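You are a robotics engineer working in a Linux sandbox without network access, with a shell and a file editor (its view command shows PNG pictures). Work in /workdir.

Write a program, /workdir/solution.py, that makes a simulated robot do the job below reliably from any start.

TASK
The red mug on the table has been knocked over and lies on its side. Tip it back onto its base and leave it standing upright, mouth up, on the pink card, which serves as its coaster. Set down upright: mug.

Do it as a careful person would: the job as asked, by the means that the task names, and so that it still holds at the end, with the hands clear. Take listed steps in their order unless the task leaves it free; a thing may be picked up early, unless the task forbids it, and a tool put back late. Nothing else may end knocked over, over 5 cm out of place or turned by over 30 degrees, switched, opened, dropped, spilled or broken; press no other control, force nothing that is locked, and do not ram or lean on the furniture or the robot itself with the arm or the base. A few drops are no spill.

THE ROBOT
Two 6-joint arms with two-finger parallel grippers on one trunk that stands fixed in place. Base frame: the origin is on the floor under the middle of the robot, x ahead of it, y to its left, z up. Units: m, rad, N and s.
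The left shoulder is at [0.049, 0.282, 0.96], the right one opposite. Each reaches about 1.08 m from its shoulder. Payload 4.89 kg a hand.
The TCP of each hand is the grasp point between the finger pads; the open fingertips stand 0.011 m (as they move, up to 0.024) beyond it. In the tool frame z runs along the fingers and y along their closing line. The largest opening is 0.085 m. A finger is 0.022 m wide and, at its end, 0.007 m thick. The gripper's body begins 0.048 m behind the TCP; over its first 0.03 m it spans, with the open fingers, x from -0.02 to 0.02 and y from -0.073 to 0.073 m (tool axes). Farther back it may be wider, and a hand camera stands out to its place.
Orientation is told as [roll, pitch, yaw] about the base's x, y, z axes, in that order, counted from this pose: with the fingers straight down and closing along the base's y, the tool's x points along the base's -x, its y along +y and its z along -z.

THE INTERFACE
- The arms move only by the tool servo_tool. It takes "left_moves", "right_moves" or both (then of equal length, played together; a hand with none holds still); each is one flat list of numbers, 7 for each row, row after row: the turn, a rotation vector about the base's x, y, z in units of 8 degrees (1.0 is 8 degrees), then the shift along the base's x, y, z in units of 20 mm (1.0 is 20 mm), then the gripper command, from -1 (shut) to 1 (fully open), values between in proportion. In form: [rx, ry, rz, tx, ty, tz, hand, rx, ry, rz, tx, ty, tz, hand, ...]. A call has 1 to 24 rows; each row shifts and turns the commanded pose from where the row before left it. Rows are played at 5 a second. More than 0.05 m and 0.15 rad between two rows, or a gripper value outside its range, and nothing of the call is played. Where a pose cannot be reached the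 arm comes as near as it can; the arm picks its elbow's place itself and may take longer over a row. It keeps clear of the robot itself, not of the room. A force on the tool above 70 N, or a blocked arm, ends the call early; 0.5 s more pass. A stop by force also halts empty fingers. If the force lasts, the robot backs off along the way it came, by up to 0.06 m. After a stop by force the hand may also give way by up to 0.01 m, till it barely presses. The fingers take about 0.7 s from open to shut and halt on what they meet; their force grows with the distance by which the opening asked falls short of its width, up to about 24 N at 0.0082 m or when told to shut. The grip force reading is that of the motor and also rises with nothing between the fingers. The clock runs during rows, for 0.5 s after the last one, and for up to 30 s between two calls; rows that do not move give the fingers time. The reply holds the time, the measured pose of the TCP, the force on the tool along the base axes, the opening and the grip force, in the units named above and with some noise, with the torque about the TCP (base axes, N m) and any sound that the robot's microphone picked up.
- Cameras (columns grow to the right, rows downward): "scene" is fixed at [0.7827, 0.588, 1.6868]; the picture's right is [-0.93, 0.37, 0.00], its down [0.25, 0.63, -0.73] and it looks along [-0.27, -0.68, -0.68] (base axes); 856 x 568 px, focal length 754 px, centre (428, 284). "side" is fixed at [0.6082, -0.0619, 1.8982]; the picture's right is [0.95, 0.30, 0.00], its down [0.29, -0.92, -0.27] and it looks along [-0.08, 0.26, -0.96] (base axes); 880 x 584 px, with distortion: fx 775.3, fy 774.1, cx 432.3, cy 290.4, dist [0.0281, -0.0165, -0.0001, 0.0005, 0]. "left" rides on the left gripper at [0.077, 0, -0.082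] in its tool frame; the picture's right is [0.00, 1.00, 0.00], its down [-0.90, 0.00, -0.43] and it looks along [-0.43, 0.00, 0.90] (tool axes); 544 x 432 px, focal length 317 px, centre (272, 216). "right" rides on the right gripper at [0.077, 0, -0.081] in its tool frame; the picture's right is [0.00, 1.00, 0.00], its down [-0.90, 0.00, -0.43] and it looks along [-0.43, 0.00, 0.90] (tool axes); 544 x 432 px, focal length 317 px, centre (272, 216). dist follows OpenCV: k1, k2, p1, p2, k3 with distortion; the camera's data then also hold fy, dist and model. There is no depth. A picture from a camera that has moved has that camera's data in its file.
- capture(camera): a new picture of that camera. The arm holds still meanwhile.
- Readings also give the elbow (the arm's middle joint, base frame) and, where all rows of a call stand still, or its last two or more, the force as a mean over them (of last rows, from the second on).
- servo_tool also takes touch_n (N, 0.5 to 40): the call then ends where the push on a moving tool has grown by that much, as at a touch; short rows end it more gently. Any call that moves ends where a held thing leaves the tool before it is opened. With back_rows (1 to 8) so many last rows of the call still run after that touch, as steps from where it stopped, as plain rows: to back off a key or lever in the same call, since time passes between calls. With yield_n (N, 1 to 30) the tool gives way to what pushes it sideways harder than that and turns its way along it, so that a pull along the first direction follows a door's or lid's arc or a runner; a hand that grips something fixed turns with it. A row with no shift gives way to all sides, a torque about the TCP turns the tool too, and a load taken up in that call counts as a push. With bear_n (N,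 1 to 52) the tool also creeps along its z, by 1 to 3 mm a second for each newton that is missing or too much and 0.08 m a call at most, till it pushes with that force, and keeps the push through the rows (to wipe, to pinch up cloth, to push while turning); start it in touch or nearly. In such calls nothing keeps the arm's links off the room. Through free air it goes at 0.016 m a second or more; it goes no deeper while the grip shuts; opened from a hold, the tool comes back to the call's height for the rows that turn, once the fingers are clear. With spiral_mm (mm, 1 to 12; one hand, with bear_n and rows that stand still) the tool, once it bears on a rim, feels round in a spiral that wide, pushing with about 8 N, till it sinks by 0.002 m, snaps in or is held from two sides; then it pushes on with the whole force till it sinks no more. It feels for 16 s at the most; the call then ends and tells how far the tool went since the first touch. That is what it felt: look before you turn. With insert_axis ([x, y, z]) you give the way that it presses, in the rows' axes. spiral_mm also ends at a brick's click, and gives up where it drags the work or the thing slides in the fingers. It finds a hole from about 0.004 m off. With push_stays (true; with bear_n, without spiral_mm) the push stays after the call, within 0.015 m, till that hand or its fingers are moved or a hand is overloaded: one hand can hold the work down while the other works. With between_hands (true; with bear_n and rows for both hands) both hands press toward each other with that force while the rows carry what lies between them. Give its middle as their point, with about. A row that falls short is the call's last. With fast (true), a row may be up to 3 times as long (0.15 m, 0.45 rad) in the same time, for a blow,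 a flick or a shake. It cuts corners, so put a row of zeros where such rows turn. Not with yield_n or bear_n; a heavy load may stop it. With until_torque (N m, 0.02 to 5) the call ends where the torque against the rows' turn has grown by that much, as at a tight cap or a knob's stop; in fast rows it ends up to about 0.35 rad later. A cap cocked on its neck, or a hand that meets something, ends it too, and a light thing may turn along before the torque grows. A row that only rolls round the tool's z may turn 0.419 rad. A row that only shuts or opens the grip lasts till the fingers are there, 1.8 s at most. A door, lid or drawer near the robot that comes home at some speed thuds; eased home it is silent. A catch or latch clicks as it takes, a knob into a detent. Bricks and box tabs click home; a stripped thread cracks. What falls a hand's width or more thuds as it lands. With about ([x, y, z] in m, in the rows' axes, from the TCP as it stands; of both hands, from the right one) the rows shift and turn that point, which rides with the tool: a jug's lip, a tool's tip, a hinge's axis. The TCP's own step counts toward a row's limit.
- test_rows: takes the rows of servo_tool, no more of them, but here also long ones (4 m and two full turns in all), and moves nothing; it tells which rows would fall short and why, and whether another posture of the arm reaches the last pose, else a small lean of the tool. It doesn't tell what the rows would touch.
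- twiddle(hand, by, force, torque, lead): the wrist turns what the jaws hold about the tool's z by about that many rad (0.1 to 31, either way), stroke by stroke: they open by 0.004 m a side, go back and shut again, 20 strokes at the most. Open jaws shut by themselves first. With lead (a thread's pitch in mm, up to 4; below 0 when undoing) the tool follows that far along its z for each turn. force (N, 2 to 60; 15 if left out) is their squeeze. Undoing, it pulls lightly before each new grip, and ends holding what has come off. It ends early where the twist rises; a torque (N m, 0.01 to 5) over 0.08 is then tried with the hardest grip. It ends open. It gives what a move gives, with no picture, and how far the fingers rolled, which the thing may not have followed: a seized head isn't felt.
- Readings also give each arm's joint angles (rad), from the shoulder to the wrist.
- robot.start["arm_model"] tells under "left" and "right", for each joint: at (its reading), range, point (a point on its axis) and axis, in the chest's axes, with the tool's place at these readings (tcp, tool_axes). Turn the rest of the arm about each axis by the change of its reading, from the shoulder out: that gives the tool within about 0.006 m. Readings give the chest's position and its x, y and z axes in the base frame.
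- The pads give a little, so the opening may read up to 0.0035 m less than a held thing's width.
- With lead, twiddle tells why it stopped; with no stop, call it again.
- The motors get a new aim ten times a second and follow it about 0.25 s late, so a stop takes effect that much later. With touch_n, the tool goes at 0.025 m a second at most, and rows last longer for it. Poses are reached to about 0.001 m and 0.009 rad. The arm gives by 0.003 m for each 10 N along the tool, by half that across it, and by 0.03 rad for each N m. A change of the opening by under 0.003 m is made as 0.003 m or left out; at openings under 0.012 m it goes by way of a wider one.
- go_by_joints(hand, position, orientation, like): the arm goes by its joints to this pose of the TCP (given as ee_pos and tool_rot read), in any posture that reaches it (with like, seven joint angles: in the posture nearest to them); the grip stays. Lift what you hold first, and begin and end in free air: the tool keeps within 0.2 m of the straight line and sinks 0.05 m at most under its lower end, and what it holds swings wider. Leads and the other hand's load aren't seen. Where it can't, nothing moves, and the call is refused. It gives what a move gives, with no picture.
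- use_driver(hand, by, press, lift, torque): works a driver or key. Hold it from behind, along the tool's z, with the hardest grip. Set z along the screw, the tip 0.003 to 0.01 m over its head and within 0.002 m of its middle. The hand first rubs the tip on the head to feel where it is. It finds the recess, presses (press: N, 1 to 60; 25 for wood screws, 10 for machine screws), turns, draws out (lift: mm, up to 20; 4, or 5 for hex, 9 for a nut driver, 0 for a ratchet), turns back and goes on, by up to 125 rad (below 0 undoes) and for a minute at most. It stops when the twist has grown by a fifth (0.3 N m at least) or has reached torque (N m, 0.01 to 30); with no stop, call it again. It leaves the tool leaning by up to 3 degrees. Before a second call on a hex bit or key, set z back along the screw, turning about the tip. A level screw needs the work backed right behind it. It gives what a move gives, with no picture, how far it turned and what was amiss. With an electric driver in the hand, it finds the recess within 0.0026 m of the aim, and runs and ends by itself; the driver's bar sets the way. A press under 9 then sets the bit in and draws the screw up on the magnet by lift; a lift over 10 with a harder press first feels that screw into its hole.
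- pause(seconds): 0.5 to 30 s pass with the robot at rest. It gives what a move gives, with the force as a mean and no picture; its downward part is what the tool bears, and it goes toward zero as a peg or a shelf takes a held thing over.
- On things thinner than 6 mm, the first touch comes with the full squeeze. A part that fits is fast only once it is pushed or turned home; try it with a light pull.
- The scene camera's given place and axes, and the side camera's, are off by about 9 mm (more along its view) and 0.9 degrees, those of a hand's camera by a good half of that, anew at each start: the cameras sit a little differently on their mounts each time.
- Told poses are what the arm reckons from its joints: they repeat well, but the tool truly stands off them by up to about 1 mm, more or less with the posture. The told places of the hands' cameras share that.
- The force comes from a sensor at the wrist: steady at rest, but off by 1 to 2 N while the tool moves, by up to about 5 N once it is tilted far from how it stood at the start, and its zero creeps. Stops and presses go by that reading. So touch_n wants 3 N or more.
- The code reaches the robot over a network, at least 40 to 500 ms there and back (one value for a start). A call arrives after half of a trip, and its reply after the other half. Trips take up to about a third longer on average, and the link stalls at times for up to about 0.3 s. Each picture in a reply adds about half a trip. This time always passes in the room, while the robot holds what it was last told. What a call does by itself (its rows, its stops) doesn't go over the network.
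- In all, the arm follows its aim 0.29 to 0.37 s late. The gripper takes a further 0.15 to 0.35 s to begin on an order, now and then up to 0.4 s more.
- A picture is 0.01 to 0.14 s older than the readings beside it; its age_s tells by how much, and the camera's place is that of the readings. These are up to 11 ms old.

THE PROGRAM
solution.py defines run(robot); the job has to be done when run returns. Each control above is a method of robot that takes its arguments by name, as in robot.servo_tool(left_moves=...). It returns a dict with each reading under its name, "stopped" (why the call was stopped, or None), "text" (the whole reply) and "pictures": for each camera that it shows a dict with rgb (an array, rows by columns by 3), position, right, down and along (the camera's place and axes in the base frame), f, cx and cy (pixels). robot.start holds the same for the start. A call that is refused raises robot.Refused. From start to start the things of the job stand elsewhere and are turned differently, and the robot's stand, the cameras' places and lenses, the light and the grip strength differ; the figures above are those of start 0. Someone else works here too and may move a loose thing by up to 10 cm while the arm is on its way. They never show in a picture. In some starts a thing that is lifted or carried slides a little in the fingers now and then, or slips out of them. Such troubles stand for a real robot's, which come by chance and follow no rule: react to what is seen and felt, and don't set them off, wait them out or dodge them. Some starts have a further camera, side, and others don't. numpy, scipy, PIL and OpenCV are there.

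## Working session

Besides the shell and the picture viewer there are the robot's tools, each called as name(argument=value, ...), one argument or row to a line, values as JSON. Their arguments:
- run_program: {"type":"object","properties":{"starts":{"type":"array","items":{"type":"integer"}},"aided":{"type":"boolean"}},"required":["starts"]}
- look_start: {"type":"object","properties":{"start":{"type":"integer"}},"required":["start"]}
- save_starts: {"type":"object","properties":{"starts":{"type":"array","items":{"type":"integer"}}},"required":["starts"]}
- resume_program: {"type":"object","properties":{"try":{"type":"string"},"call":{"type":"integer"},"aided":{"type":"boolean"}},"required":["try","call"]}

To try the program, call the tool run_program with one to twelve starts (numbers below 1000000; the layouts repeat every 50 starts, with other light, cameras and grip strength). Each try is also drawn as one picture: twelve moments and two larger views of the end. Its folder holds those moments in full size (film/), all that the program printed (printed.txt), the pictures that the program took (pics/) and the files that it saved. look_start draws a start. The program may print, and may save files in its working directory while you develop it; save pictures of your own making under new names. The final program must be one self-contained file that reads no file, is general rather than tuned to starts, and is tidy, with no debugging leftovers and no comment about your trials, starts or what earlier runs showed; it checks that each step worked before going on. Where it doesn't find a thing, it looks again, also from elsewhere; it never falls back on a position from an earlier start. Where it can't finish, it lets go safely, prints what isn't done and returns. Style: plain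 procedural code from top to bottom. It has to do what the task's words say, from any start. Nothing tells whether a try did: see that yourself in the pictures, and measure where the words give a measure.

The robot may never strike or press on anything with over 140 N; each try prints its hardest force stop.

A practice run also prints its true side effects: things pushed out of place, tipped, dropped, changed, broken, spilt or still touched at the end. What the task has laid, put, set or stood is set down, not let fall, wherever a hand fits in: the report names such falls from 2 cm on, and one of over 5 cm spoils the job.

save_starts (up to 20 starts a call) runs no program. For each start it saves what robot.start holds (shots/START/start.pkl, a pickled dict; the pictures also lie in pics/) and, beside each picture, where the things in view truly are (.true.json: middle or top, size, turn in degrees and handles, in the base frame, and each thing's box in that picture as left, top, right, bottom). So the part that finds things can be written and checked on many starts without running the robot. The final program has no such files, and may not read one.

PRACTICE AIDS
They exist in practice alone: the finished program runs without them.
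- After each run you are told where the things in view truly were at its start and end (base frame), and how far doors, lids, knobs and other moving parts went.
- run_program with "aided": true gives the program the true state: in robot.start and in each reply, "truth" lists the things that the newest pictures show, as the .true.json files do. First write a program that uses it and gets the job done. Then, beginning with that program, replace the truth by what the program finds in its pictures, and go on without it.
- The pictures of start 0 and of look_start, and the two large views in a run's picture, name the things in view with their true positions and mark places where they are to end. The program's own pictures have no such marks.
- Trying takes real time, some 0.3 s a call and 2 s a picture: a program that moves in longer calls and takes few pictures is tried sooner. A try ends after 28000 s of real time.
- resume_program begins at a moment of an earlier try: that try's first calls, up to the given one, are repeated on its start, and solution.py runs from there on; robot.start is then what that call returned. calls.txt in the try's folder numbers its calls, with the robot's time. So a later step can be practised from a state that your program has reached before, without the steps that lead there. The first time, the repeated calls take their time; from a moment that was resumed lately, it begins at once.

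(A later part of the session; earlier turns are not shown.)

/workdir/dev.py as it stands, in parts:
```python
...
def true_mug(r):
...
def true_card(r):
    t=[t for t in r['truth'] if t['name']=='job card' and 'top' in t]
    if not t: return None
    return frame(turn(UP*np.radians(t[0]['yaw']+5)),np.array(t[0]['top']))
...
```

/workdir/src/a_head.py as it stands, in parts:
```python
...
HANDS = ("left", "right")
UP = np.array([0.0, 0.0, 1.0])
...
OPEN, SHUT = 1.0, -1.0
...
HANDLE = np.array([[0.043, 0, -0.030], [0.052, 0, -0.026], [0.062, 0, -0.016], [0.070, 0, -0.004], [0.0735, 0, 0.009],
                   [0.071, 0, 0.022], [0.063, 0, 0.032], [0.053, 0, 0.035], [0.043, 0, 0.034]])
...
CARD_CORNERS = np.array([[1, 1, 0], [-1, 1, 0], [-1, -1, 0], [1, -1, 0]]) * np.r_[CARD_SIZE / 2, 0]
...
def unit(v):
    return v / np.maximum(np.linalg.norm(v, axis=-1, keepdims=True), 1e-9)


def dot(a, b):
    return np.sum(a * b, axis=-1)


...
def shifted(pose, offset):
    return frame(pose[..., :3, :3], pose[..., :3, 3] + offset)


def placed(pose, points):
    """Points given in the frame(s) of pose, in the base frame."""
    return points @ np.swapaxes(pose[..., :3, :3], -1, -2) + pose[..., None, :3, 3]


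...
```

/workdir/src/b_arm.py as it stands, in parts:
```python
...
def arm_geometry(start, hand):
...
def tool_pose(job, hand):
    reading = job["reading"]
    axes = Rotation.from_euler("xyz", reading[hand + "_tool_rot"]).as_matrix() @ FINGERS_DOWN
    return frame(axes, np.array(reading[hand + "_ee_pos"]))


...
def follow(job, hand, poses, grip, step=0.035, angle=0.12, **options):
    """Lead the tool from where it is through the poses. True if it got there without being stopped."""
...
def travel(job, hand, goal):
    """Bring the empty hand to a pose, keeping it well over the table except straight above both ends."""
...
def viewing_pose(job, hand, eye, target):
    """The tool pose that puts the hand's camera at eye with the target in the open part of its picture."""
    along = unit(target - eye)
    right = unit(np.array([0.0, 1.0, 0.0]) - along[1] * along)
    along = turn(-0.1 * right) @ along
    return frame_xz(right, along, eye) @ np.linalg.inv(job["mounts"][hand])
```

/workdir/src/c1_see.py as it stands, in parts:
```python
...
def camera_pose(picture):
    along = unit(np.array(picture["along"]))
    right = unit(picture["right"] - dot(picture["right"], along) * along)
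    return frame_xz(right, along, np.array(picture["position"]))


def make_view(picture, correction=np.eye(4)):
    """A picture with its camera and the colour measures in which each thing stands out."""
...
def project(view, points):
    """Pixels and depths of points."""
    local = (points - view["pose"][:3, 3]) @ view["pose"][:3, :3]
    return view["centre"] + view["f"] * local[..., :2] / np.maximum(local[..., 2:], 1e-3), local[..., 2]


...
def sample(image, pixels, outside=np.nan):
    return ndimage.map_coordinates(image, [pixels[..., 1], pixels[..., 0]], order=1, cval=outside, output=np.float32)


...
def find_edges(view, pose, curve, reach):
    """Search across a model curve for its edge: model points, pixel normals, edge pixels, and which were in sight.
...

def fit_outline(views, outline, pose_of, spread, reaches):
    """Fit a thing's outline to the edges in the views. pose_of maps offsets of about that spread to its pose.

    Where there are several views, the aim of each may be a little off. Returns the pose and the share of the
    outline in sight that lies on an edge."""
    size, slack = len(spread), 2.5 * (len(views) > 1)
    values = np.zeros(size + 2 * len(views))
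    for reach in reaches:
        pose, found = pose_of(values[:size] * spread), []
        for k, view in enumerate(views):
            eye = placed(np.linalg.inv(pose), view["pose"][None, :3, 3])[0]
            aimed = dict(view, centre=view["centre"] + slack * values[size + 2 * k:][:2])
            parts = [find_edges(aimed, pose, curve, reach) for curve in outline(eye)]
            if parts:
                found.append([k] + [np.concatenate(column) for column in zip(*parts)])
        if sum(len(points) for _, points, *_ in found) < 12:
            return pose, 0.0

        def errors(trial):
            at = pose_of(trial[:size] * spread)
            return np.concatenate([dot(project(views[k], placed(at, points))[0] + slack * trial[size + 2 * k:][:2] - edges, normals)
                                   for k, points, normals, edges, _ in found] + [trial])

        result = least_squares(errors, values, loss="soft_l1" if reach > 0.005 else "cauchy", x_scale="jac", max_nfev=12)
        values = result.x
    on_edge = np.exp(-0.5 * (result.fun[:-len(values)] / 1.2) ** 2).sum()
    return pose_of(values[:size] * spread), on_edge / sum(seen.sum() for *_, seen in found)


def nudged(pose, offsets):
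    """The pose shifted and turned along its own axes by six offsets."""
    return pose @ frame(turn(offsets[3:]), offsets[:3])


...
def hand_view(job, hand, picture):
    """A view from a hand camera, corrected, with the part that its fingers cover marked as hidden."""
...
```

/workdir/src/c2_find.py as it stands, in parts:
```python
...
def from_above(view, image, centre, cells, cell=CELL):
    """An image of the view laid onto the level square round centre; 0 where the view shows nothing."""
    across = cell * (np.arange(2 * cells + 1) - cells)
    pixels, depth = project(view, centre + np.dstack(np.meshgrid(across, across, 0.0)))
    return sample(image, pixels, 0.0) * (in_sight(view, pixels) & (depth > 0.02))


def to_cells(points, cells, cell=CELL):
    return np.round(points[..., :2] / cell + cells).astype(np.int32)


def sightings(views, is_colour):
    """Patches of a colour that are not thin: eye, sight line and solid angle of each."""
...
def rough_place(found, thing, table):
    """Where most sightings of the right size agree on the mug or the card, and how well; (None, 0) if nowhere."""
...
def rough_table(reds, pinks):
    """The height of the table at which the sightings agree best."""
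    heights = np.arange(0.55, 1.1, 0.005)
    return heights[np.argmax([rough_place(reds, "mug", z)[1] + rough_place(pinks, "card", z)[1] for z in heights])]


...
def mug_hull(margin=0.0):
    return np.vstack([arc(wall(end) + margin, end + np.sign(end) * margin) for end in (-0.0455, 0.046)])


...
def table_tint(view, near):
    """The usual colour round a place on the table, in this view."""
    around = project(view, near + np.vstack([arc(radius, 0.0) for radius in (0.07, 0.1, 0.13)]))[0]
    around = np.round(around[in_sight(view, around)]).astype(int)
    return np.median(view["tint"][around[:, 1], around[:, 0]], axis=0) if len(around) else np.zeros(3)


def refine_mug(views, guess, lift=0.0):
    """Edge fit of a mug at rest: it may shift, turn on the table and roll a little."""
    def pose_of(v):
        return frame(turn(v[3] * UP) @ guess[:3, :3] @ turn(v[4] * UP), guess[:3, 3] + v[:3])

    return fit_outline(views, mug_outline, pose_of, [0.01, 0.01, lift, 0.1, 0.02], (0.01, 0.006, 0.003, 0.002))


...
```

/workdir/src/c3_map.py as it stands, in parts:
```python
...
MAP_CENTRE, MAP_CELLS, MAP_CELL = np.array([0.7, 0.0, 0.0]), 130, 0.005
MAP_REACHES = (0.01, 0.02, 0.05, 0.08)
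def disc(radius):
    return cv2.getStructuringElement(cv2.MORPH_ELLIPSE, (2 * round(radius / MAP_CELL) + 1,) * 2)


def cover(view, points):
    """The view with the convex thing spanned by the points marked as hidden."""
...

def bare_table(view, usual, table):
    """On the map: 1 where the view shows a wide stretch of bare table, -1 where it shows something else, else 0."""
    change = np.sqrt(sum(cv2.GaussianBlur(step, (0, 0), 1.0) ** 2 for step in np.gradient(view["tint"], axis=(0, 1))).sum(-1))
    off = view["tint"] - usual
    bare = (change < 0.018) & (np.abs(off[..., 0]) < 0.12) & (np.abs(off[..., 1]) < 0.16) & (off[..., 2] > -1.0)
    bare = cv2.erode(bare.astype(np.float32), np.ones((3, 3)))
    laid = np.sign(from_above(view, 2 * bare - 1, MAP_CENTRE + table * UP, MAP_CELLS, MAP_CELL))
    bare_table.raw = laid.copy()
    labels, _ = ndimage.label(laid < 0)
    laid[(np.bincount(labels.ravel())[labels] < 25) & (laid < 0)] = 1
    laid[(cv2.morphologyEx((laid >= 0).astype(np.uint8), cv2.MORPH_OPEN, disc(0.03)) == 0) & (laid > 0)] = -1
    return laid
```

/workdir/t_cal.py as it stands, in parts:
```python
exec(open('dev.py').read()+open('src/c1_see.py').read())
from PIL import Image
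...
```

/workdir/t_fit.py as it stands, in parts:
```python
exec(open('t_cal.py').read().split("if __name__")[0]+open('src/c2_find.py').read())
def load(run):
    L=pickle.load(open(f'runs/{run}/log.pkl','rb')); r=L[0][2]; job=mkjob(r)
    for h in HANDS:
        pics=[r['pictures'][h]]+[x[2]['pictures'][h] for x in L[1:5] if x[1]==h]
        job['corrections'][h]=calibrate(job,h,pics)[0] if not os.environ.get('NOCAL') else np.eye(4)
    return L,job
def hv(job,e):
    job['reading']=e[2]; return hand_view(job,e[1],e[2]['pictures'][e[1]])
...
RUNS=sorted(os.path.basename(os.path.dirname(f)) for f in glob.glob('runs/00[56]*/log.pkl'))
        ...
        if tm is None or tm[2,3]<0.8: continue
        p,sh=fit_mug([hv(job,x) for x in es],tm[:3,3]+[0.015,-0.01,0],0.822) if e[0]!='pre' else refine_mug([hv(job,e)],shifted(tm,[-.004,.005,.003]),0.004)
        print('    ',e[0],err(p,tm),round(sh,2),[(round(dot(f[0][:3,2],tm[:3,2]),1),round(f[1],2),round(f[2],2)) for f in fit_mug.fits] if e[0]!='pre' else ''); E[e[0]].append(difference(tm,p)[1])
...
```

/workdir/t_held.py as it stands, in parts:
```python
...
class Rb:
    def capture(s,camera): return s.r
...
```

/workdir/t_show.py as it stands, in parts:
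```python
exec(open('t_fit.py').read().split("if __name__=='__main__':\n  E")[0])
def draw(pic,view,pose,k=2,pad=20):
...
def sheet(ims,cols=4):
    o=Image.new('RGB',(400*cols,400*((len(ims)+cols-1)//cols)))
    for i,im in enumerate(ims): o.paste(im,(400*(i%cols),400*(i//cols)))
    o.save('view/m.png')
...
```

```bash
cd /workdir && python3 - <<'EOF'
c=open('src/c1_see.py').read()
old=c[c.index("def fit_outline"):c.index("def nudged")]
new='''def fit_outline(views, outline, pose_of, spread, reaches):
    """Fit a thing's outline to the edges in one or two views. pose_of maps offsets of about that spread to its pose.

    The sight lines of two views may pass each other a little. Returns the pose and the share of the outline in
    sight that lies on an edge."""
    slack = 0.003 * unit(np.cross(UP, views[0]["pose"][:3, 3] - views[-1]["pose"][:3, 3]))

    def seen_from(k, values):
        return shifted(pose_of(values[:-1] * spread), (-1) ** k * values[-1] * slack)

    values = np.zeros(len(spread) + 1)
    for reach in reaches:
        found = []
        for k, view in enumerate(views):
            pose = seen_from(k, values)
            parts = [find_edges(view, pose, curve, reach) for curve in outline((np.linalg.inv(pose) @ view["pose"])[:3, 3])]
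            if parts:
                found.append([k] + [np.concatenate(column) for column in zip(*parts)])
        if sum(len(points) for _, points, *_ in found) < 12:
            return pose, 0.0

        def errors(trial):
            return np.concatenate([dot(project(views[k], placed(seen_from(k, trial), points))[0] - edges, normals)
                                   for k, points, normals, edges, _ in found] + [trial])

        result = least_squares(errors, values, loss="soft_l1" if reach > 0.005 else "cauchy", x_scale="jac", max_nfev=12)
        values = result.x
    on_edge = np.exp(-0.5 * (result.fun[:-len(values)] / 1.2) ** 2).sum()
    return pose_of(values[:-1] * spread), on_edge / sum(seen.sum() for *_, seen in found)


'''
open('src/c1_see.py','w').write(c.replace(old,new))
c=open('src/c2_find.py').read()
c=c.replace("def refine_mug(views, guess, lift=0.0):","def refine_mug(views, guess):").replace("[0.01, 0.01, lift, 0.1, 0.02]","[0.01, 0.01, 0.004, 0.1, 0.02]")
open('src/c2_find.py','w').write(c)
t=open('t_fit.py').read().replace("[-.004,.005,.003]),0.004)","[-.004,.005,.003]))")
open('t_fit.py','w').write(t)
EOF
python3 t_fit.py | sed 's/np.float64//g; s/(\([-0-9.]*\))/\1/g' | grep -v "  pre" | cut -c1-110 | sed -n '1,27p;36,$p'
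```

```text
005_start1 card [-1.1 -0.4  1.6] 0.1 0.99
     look_mug [ 0.8 -0.3  0.1] [4.1 1.3 0.3] 0.93 [(1.0, 0.93, 1.0), (-1.0, 0.61, 0.9)]
     look_mug [ 1.3 -0.5  0. ] [ 2.5  1.1 -0.3] 0.94 [(1.0, 0.94, 1.0), (-1.0, 0.62, 0.9)]
     end [-0.7  0.6  2.1] [0.  0.  0.3] 0.73 [(1.0, 0.73, 1.0)]
005_start12 card [-1.6 -2.6 -1.1] -0.1 0.96
     look_mug [-0.3 -2.  -2.4] [ 3.2  1.  -0.1] 0.93 [(1.0, 0.93, 1.0), (-1.0, 0.58, 0.91)]
     end [-1.9 -2.6 -0.6] [ 0.  0. -0.] 0.75 [(1.0, 0.75, 1.0)]
005_start19 card [-0.5 -0.8 -1. ] -0.2 0.97
     look_mug [ 1.1 -1.8 -2.9] [ 3.2  1.  -0. ] 0.95 [(1.0, 0.95, 1.0), (-1.0, 0.6, 0.92)]
     end [-0.4 -1.4 -0.9] [ 0.   0.  -0.3] 0.75 [(1.0, 0.75, 1.0)]
005_start2 card [-1.7 -0.8 -2.9] -0.4 0.93
     look_mug [ 1.  -0.8 -4.4] [ 2.4  0.7 -0. ] 0.95 [(1.0, 0.95, 1.0), (-1.0, 0.55, 0.94)]
     look_mug [ 0.4 -1.6 -4.2] [-0.2  0.3 -0.5] 0.93 [(1.0, 0.93, 1.0), (-1.0, 0.55, 0.89)]
     end [-1.2 -0.6 -2.9] [ 0.   0.  -0.4] 0.71 [(1.0, 0.71, 1.0)]
005_start3 card [-0.7 -1.2 -0. ] 0.6 0.95
     look_mug [ 1.  -0.4 -2.4] [3.3 1.  0. ] 0.94 [(1.0, 0.94, 1.0), (-1.0, 0.61, 0.93)]
     look_mug [ 0.2 -1.  -2.1] [ 3.1  1.1 -0. ] 0.94 [(1.0, 0.94, 1.0), (-1.0, 0.59, 0.9)]
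005_start4 card [-1.1  0.5  4.1] -0.3 0.99
     look_mug [-0.4 -0.4  2.1] [5.3 1.6 0.3] 0.87 [(1.0, 0.87, 1.0), (-1.0, 0.58, 0.9)]
     end [-0.3  1.3  3.2] [0.  0.  0.1] 0.75 [(1.0, 0.75, 1.0)]
005_start5 card [-3.9 -0.7  0.9] 0.6 0.99
     look_mug [-2.3 -0.7 -0.4] [5.5 1.7 0.2] 0.91 [(1.0, 0.91, 1.0), (-1.0, 0.59, 0.95)]
     end [-2.7 -0.3  0.9] [ 0.   0.  -0.1] 0.84 [(1.0, 0.84, 1.0)]
005_start9 card [-1.1 -0.1  3. ] 0.3 0.99
     look_mug [0.3 0.1 1.3] [4.  1.2 0.3] 0.91 [(1.0, 0.91, 1.0), (-1.0, 0.62, 0.89)]
     end [-1.6 -0.4  2.4] [ 0.   0.  -0.3] 0.77 [(1.0, 0.77, 1.0)]
006_start1 card [-1.1 -0.5  1.8] 0.1 0.99
look_mug [ 0.24  -0.758 -1.443] [1.073 0.583 1.886]
pre [2.574 0.2   0.287] [0.796 1.19  0.67 ]
end [-1.25  -0.493  0.593] [0.798 1.178 2.002]
```

```bash
cd /workdir && cat >> src/c3_map.py <<'EOF'


def map_table(job, views, mug, card):
    """Note how far each place lies within the table's edges, and how high the clutter near it may reach."""
    table, maps = job["table"], []
    for view in views:
        view = cover(cover(view, placed(card, 1.25 * CARD_CORNERS)), placed(mug, mug_hull(0.015)))
        view = cover(view, placed(mug, np.vstack([HANDLE + step for step in 0.02 * np.r_[np.eye(3), -np.eye(3)]])))
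        maps.append(bare_table(view, table_tint(view, np.r_[(mug[:2, 3] + card[:2, 3]) / 2, table]), table))
    bare, other = (np.array(maps) > 0).sum(0), (np.array(maps) < 0).sum(0)
    labels, _ = ndimage.label(cv2.morphologyEx((bare > other).astype(np.uint8), cv2.MORPH_OPEN, disc(0.03)))
    main = labels == 1 + np.argmax(np.bincount(labels.ravel(), minlength=2)[1:])
    spots = np.vstack([np.argwhere(main)[:, ::-1], to_cells(np.array([mug[:3, 3], card[:3, 3]]) - MAP_CENTRE, MAP_CELLS, MAP_CELL)])
    corners = cv2.boxPoints(cv2.minAreaRect(spots.astype(np.int32)))
    top = cv2.fillConvexPoly(np.zeros(main.shape, np.uint8), np.round(corners).astype(np.int32), 1)
    job["inside"] = ndimage.distance_transform_edt(top) * MAP_CELL
    solid = (bare == 0) & (other > 1) & (job["inside"] > 0.02)
    cells = np.dstack(np.meshgrid(*[np.arange(2.0 * MAP_CELLS + 1)] * 2))
    heights = np.zeros(main.shape, np.float32)
    for height in np.arange(0.01, 0.21, 0.01):
        heights[solid] = height
        for view, laid in zip(views, maps):
            eye = view["pose"][:3, 3]
            foot = (eye - MAP_CENTRE)[:2] / MAP_CELL + MAP_CELLS
            solid &= sample(laid, foot + (cells - foot) * (eye[2] - table) / (eye[2] - table - height), 0.0) <= 0
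    job["heights"] = np.array([cv2.dilate(heights, disc(reach)) for reach in MAP_REACHES])
    map_table.debug = maps, main, heights


def map_index(points):
    return tuple(np.moveaxis(np.clip(to_cells(points - MAP_CENTRE, MAP_CELLS, MAP_CELL), 0, 2 * MAP_CELLS), -1, 0)[::-1])


def ground(job, points, reach):
    """The height of the table or its clutter within MAP_REACHES[reach] of each point."""
    return job["table"] + job["heights"][(reach, *map_index(points))]


def inside_table(job, points):
    return job["inside"][map_index(points)]
EOF
cat > t_map.py <<'EOF'
exec(open('t_show.py').read().split("if __name__=='__main__':\n  ims")[0]+open('src/c3_map.py').read())
def mapim(job,views,pics):
    maps,main,H=map_table.debug
    rgb=np.dstack([from_above(views[1],pics[1][...,k].astype(np.float32),MAP_CENTRE+.82*UP,MAP_CELLS,MAP_CELL) for k in range(3)])
    rgb2=np.dstack([from_above(views[2],pics[2][...,k].astype(np.float32),MAP_CENTRE+.82*UP,MAP_CELLS,MAP_CELL) for k in range(3)])
    rgb=np.where(rgb2>0,rgb2,rgb).astype(np.uint8).copy()
    cv2.drawContours(rgb,cv2.findContours((job['inside']>0).astype(np.uint8),0,1)[0],-1,(0,255,0),1)
    m=np.dstack([(maps[0]+1)*60+(maps[2]+1)*60,(maps[1]+1)*60+(maps[3]+1)*60,main*255]).astype(np.uint8)
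    h=cv2.applyColorMap((H*1275).astype(np.uint8),cv2.COLORMAP_JET)[...,::-1].copy(); h[H==0]=rgb[H==0]//2
    return [Image.fromarray(x[::-1]).resize((400,400),0) for x in (m,h)]
if __name__=='__main__':
  ims=[]
  for run in RUNS[:8]:
    L,job=load(run); views=[hv(job,e) for e in L[1:5]]; t=time.time()
    map_table(job,views,true_mug(L[4][2]),true_card(L[2][2])); print(time.time()-t)
    ims+=mapim(job,views,[e[2]['pictures'][e[1]]['rgb'] for e in L[1:5]])
  sheet(ims)
EOF
python3 t_map.py | head -2
```

```text
0.2198173999786377
0.21277880668640137
```

View /workdir/view/m.png

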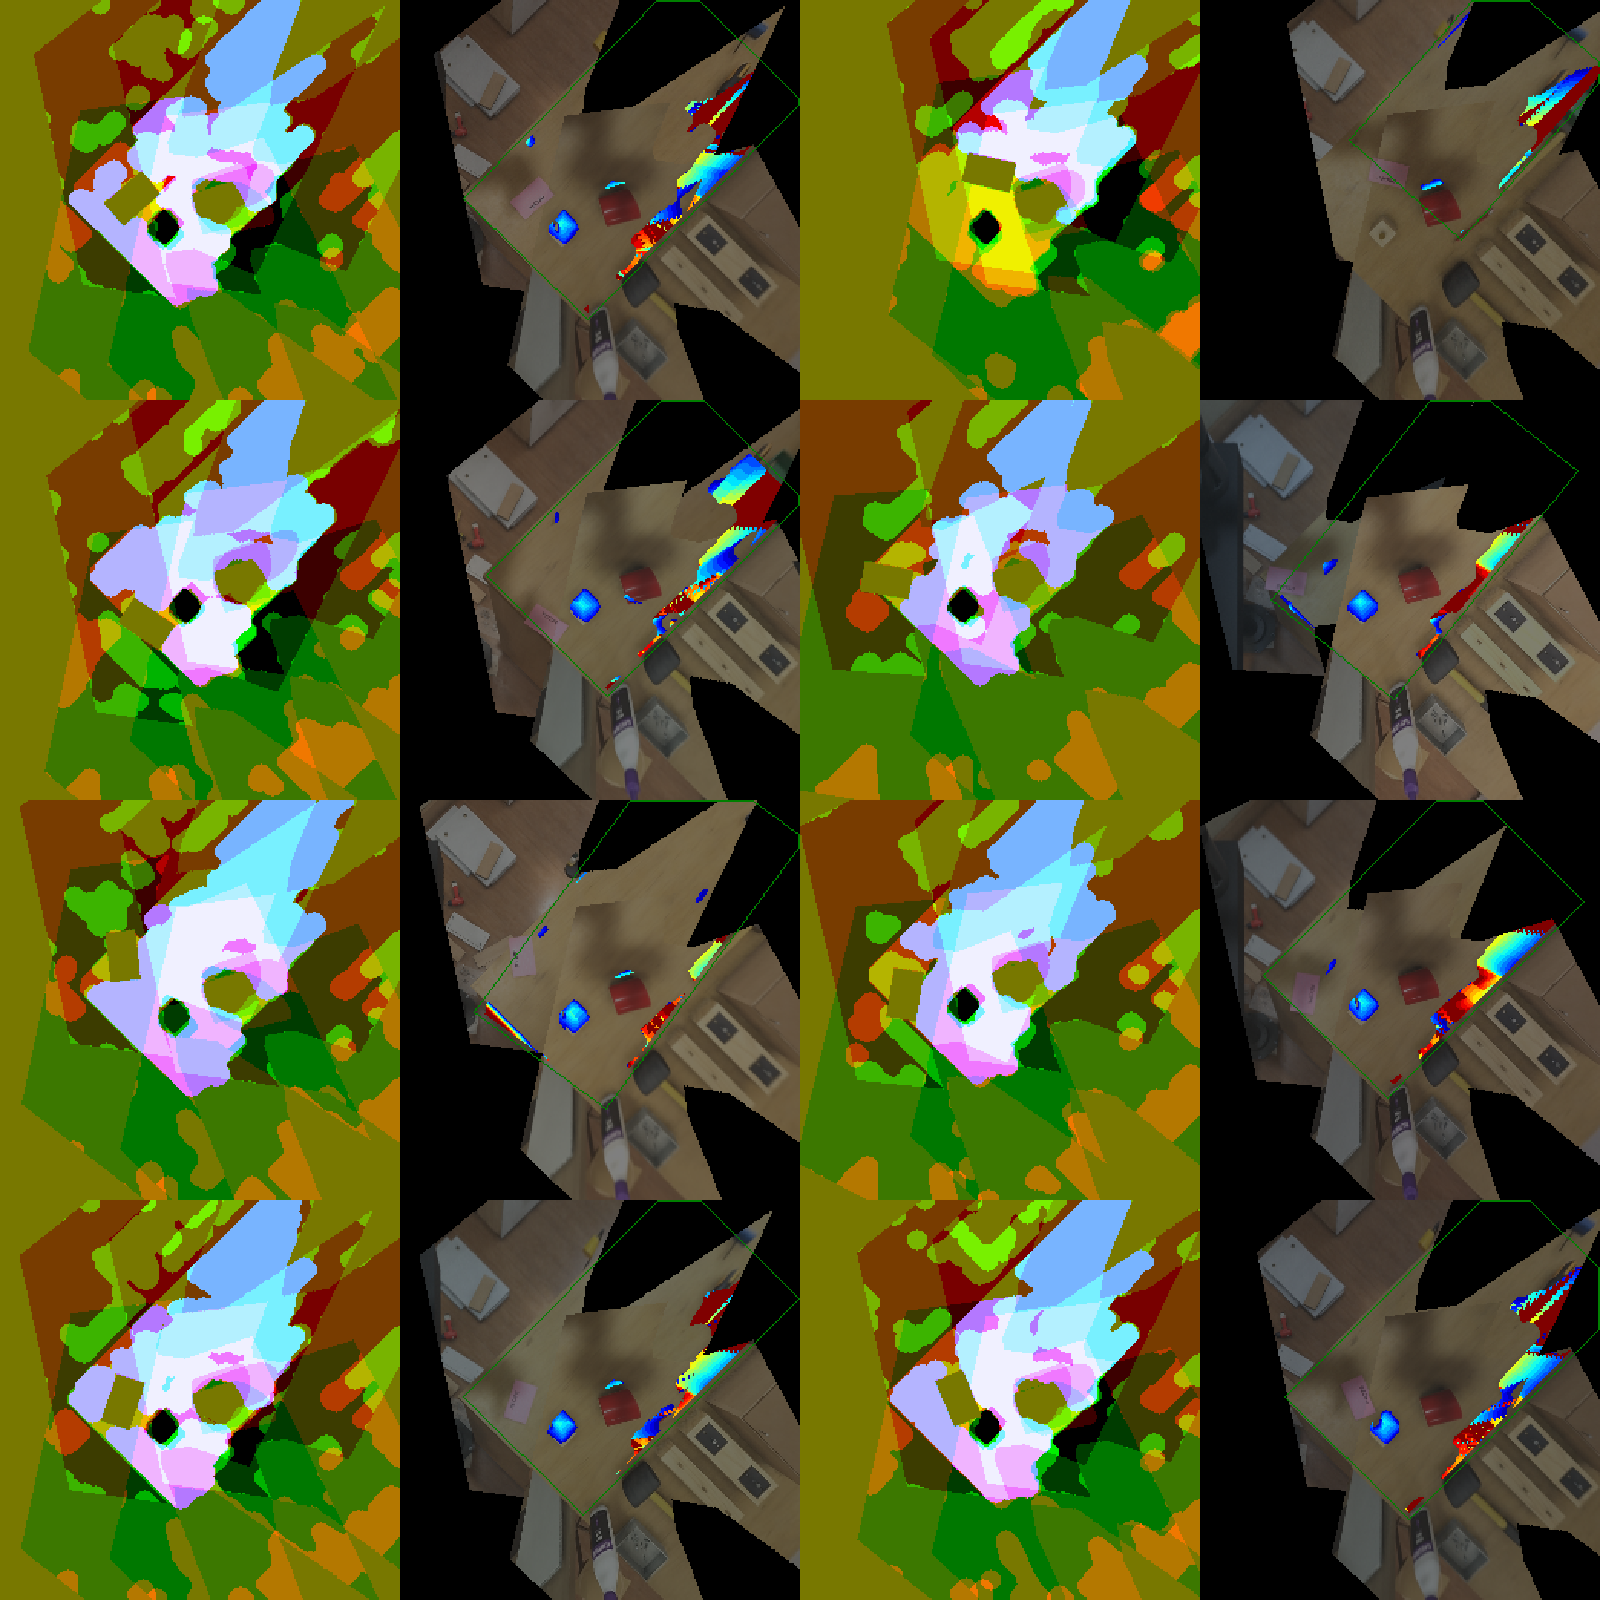

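```bash
cd /workdir && python3 - <<'EOF'
c=open('src/c3_map.py').read()
old=c[c.index("def bare_table"):c.index("def map_index")]
new='''def without_specks(mask, area):
    labels, _ = ndimage.label(mask)
    return mask & (np.bincount(labels.ravel())[labels] * MAP_CELL ** 2 >= area)


def bare_table(view, usual, table):
    """On the map: 1 where the view shows a stretch of bare table, -1 where it shows something else, else 0."""
    change = np.sqrt(sum(cv2.GaussianBlur(step, (0, 0), 1.0) ** 2 for step in np.gradient(view["tint"], axis=(0, 1))).sum(-1))
    off = view["tint"] - usual
    bare = (change < 0.02) & (np.abs(off[..., 0]) < 0.13) & (np.abs(off[..., 1]) < 0.18) & (off[..., 2] > -1.0)
    laid = np.sign(from_above(view, 2.0 * bare - 1.5, MAP_CENTRE + table * UP, MAP_CELLS, MAP_CELL))
    free = ~without_specks(laid < 0, 0.0006)
    return np.abs(laid) * (2.0 * cv2.morphologyEx(free.astype(np.uint8), cv2.MORPH_OPEN, disc(0.015)) - 1)


def map_table(job, views, mug, card):
    """Note how far each place lies within the open part of the table, and how high the clutter near it may reach."""
    table = job["table"]
    whole = placed(mug, np.vstack([mug_hull(0.01), *(HANDLE + step for step in 0.015 * np.r_[np.eye(3), -np.eye(3)])]))
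    shadow = placed(mug, mug_hull(0.025)) * [1, 1, 0] + table * UP
    maps = np.array([bare_table(cover(cover(cover(view, placed(card, 1.2 * CARD_CORNERS)), whole), shadow),
                                table_tint(view, np.r_[(mug[:2, 3] + card[:2, 3]) / 2, table]), table) for view in views])
    own = np.zeros(maps.shape[1:], np.uint8)
    for points in (shadow, placed(card, 0.5 * CARD_CORNERS)):
        cv2.fillConvexPoly(own, cv2.convexHull(to_cells(points - MAP_CENTRE, MAP_CELLS, MAP_CELL)), 1)
    votes = maps.sum(0)
    open_top = without_specks(cv2.morphologyEx(((votes > 0) | (own > 0)).astype(np.uint8), cv2.MORPH_OPEN, disc(0.025)) > 0, 0.02)
    spots = np.argwhere(open_top | (own > 0))[:, ::-1].astype(np.int32)
    job["inside"] = MAP_CELL * ndimage.distance_transform_edt(cv2.fillConvexPoly(0 * own, cv2.convexHull(spots), 1))

    # The table ends at the sides that face the robot; behind the others it may go on under the clutter.
    cells = np.dstack(np.meshgrid(*[np.arange(2.0 * MAP_CELLS + 1)] * 2))
    solid = (maps.max(0) <= 0) & (votes < -1)
    corners = cv2.boxPoints(cv2.minAreaRect(spots))
    for k in range(4):
        inward = unit(corners[k - 2] - corners[k - 1])
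        if dot(MAP_CELLS - MAP_CENTRE[:2] / MAP_CELL - corners[k], inward) < 0:
            solid &= dot(cells - corners[k], inward) * MAP_CELL > 0.025
    solid = without_specks(solid, 0.001)
    heights = np.zeros(own.shape, np.float32)
    for height in np.arange(0.01, 0.21, 0.01):
        heights[solid] = height
        for view, laid in zip(views, maps):
            eye = view["pose"][:3, 3]
            foot = (eye - MAP_CENTRE)[:2] / MAP_CELL + MAP_CELLS
            solid &= sample(laid, foot + (cells - foot) * (eye[2] - table) / (eye[2] - table - height), 0.0) <= 0
    job["heights"] = np.array([cv2.dilate(heights, disc(reach)) for reach in MAP_REACHES])
    map_table.debug = maps, open_top, heights


'''
open('src/c3_map.py','w').write(c.replace(old,new))
EOF
python3 t_map.py | head -2
```

```text
0.2496471405029297
0.2236335277557373
```

View /workdir/view/m.png

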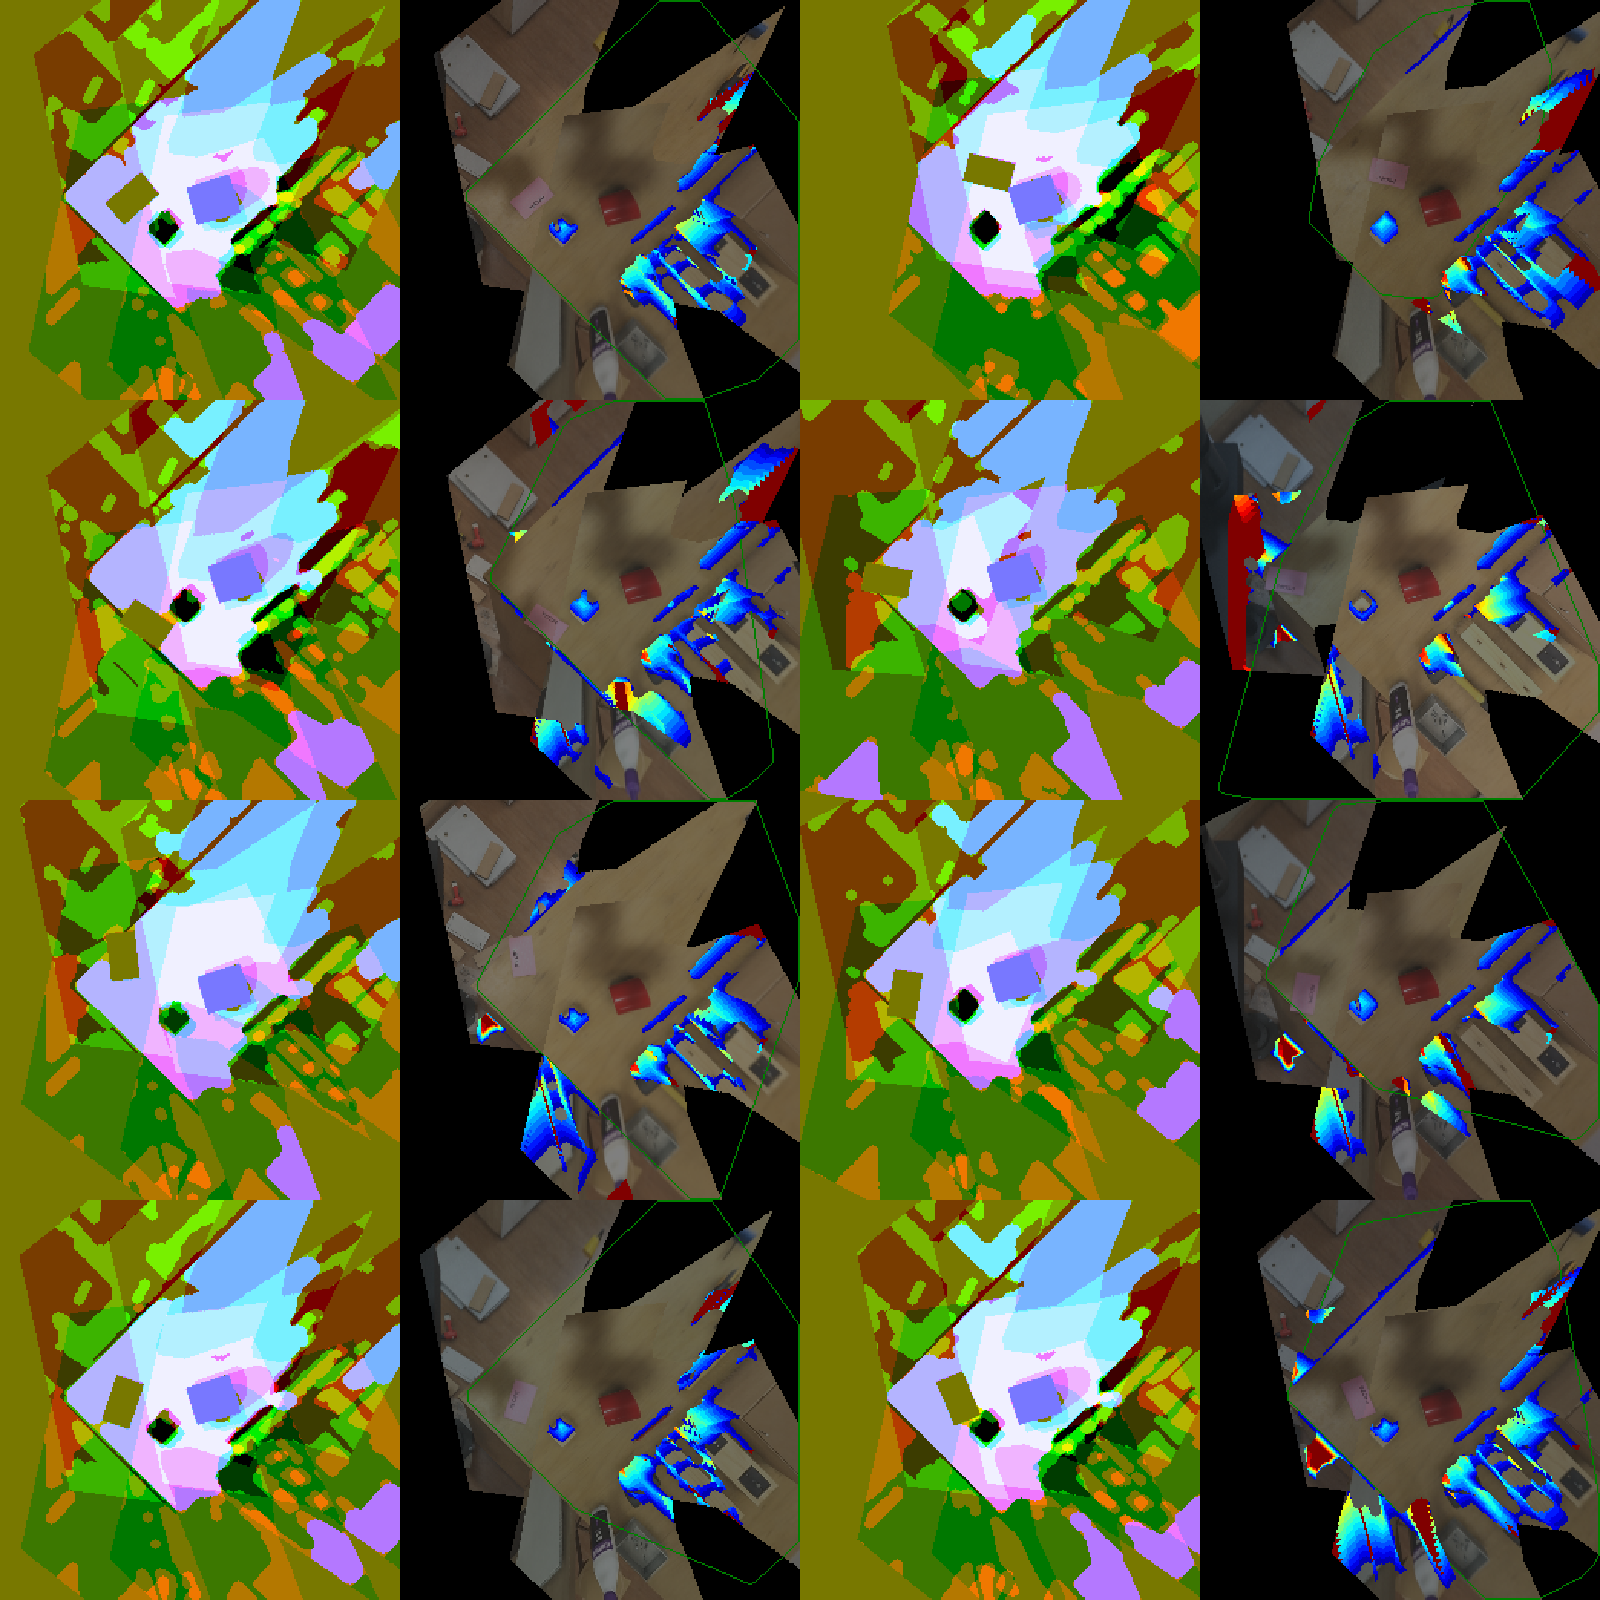

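```bash
cd /workdir && cat > src/dev_gather.py <<'EOF'

import pickle
LOG=[]
def snap(job,tag,c):
    r={**job['reading'],**job['robot'].capture(camera=c)}; LOG.append((tag,c,r))
def run(robot):
    r=robot.start
    job={'robot':robot,'reading':r,'arms':{h:arm_geometry(r,h) for h in HANDS},'mounts':{},'corrections':{h:np.eye(4) for h in HANDS}}
    for h in HANDS: job['mounts'][h]=np.linalg.inv(tool_pose(job,h))@camera_pose(r['pictures'][h])
    LOG.append(('start',None,r))
    views=[hand_view(job,c,p) if c in HANDS else make_view(p) for c,p in r['pictures'].items()]
    reds,pinks=sightings(views,is_red),sightings(views,is_pink)
    job['table']=z=rough_table(reds,pinks)
    later=[]
    for name,t in (('card',rough_place(pinks,'card',z)[0]),('mug',rough_place(reds,'mug',z)[0])):
        for h in HANDS:
            eye=t*[1,1,0]+[-0.12,0.2*job['arms'][h]['side'],z+0.4]; eye[0]=max(eye[0],0.33)
            P=viewing_pose(job,h,eye,t)
            if not travel(job,h,shifted(P,[0,0.06*job['arms'][h]['side'],0])): print('short',h,name)
            snap(job,'pair_'+name,h); later.append(LOG.pop())
            follow(job,h,[P],OPEN)
            snap(job,'look_'+name,h)
    pickle.dump(LOG+later,open('log.pkl','wb'))
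EOF
cat src/a_head.py src/b_arm.py src/c1_see.py src/c2_find.py src/dev_gather.py > solution.py
```

```text
(no output)
```

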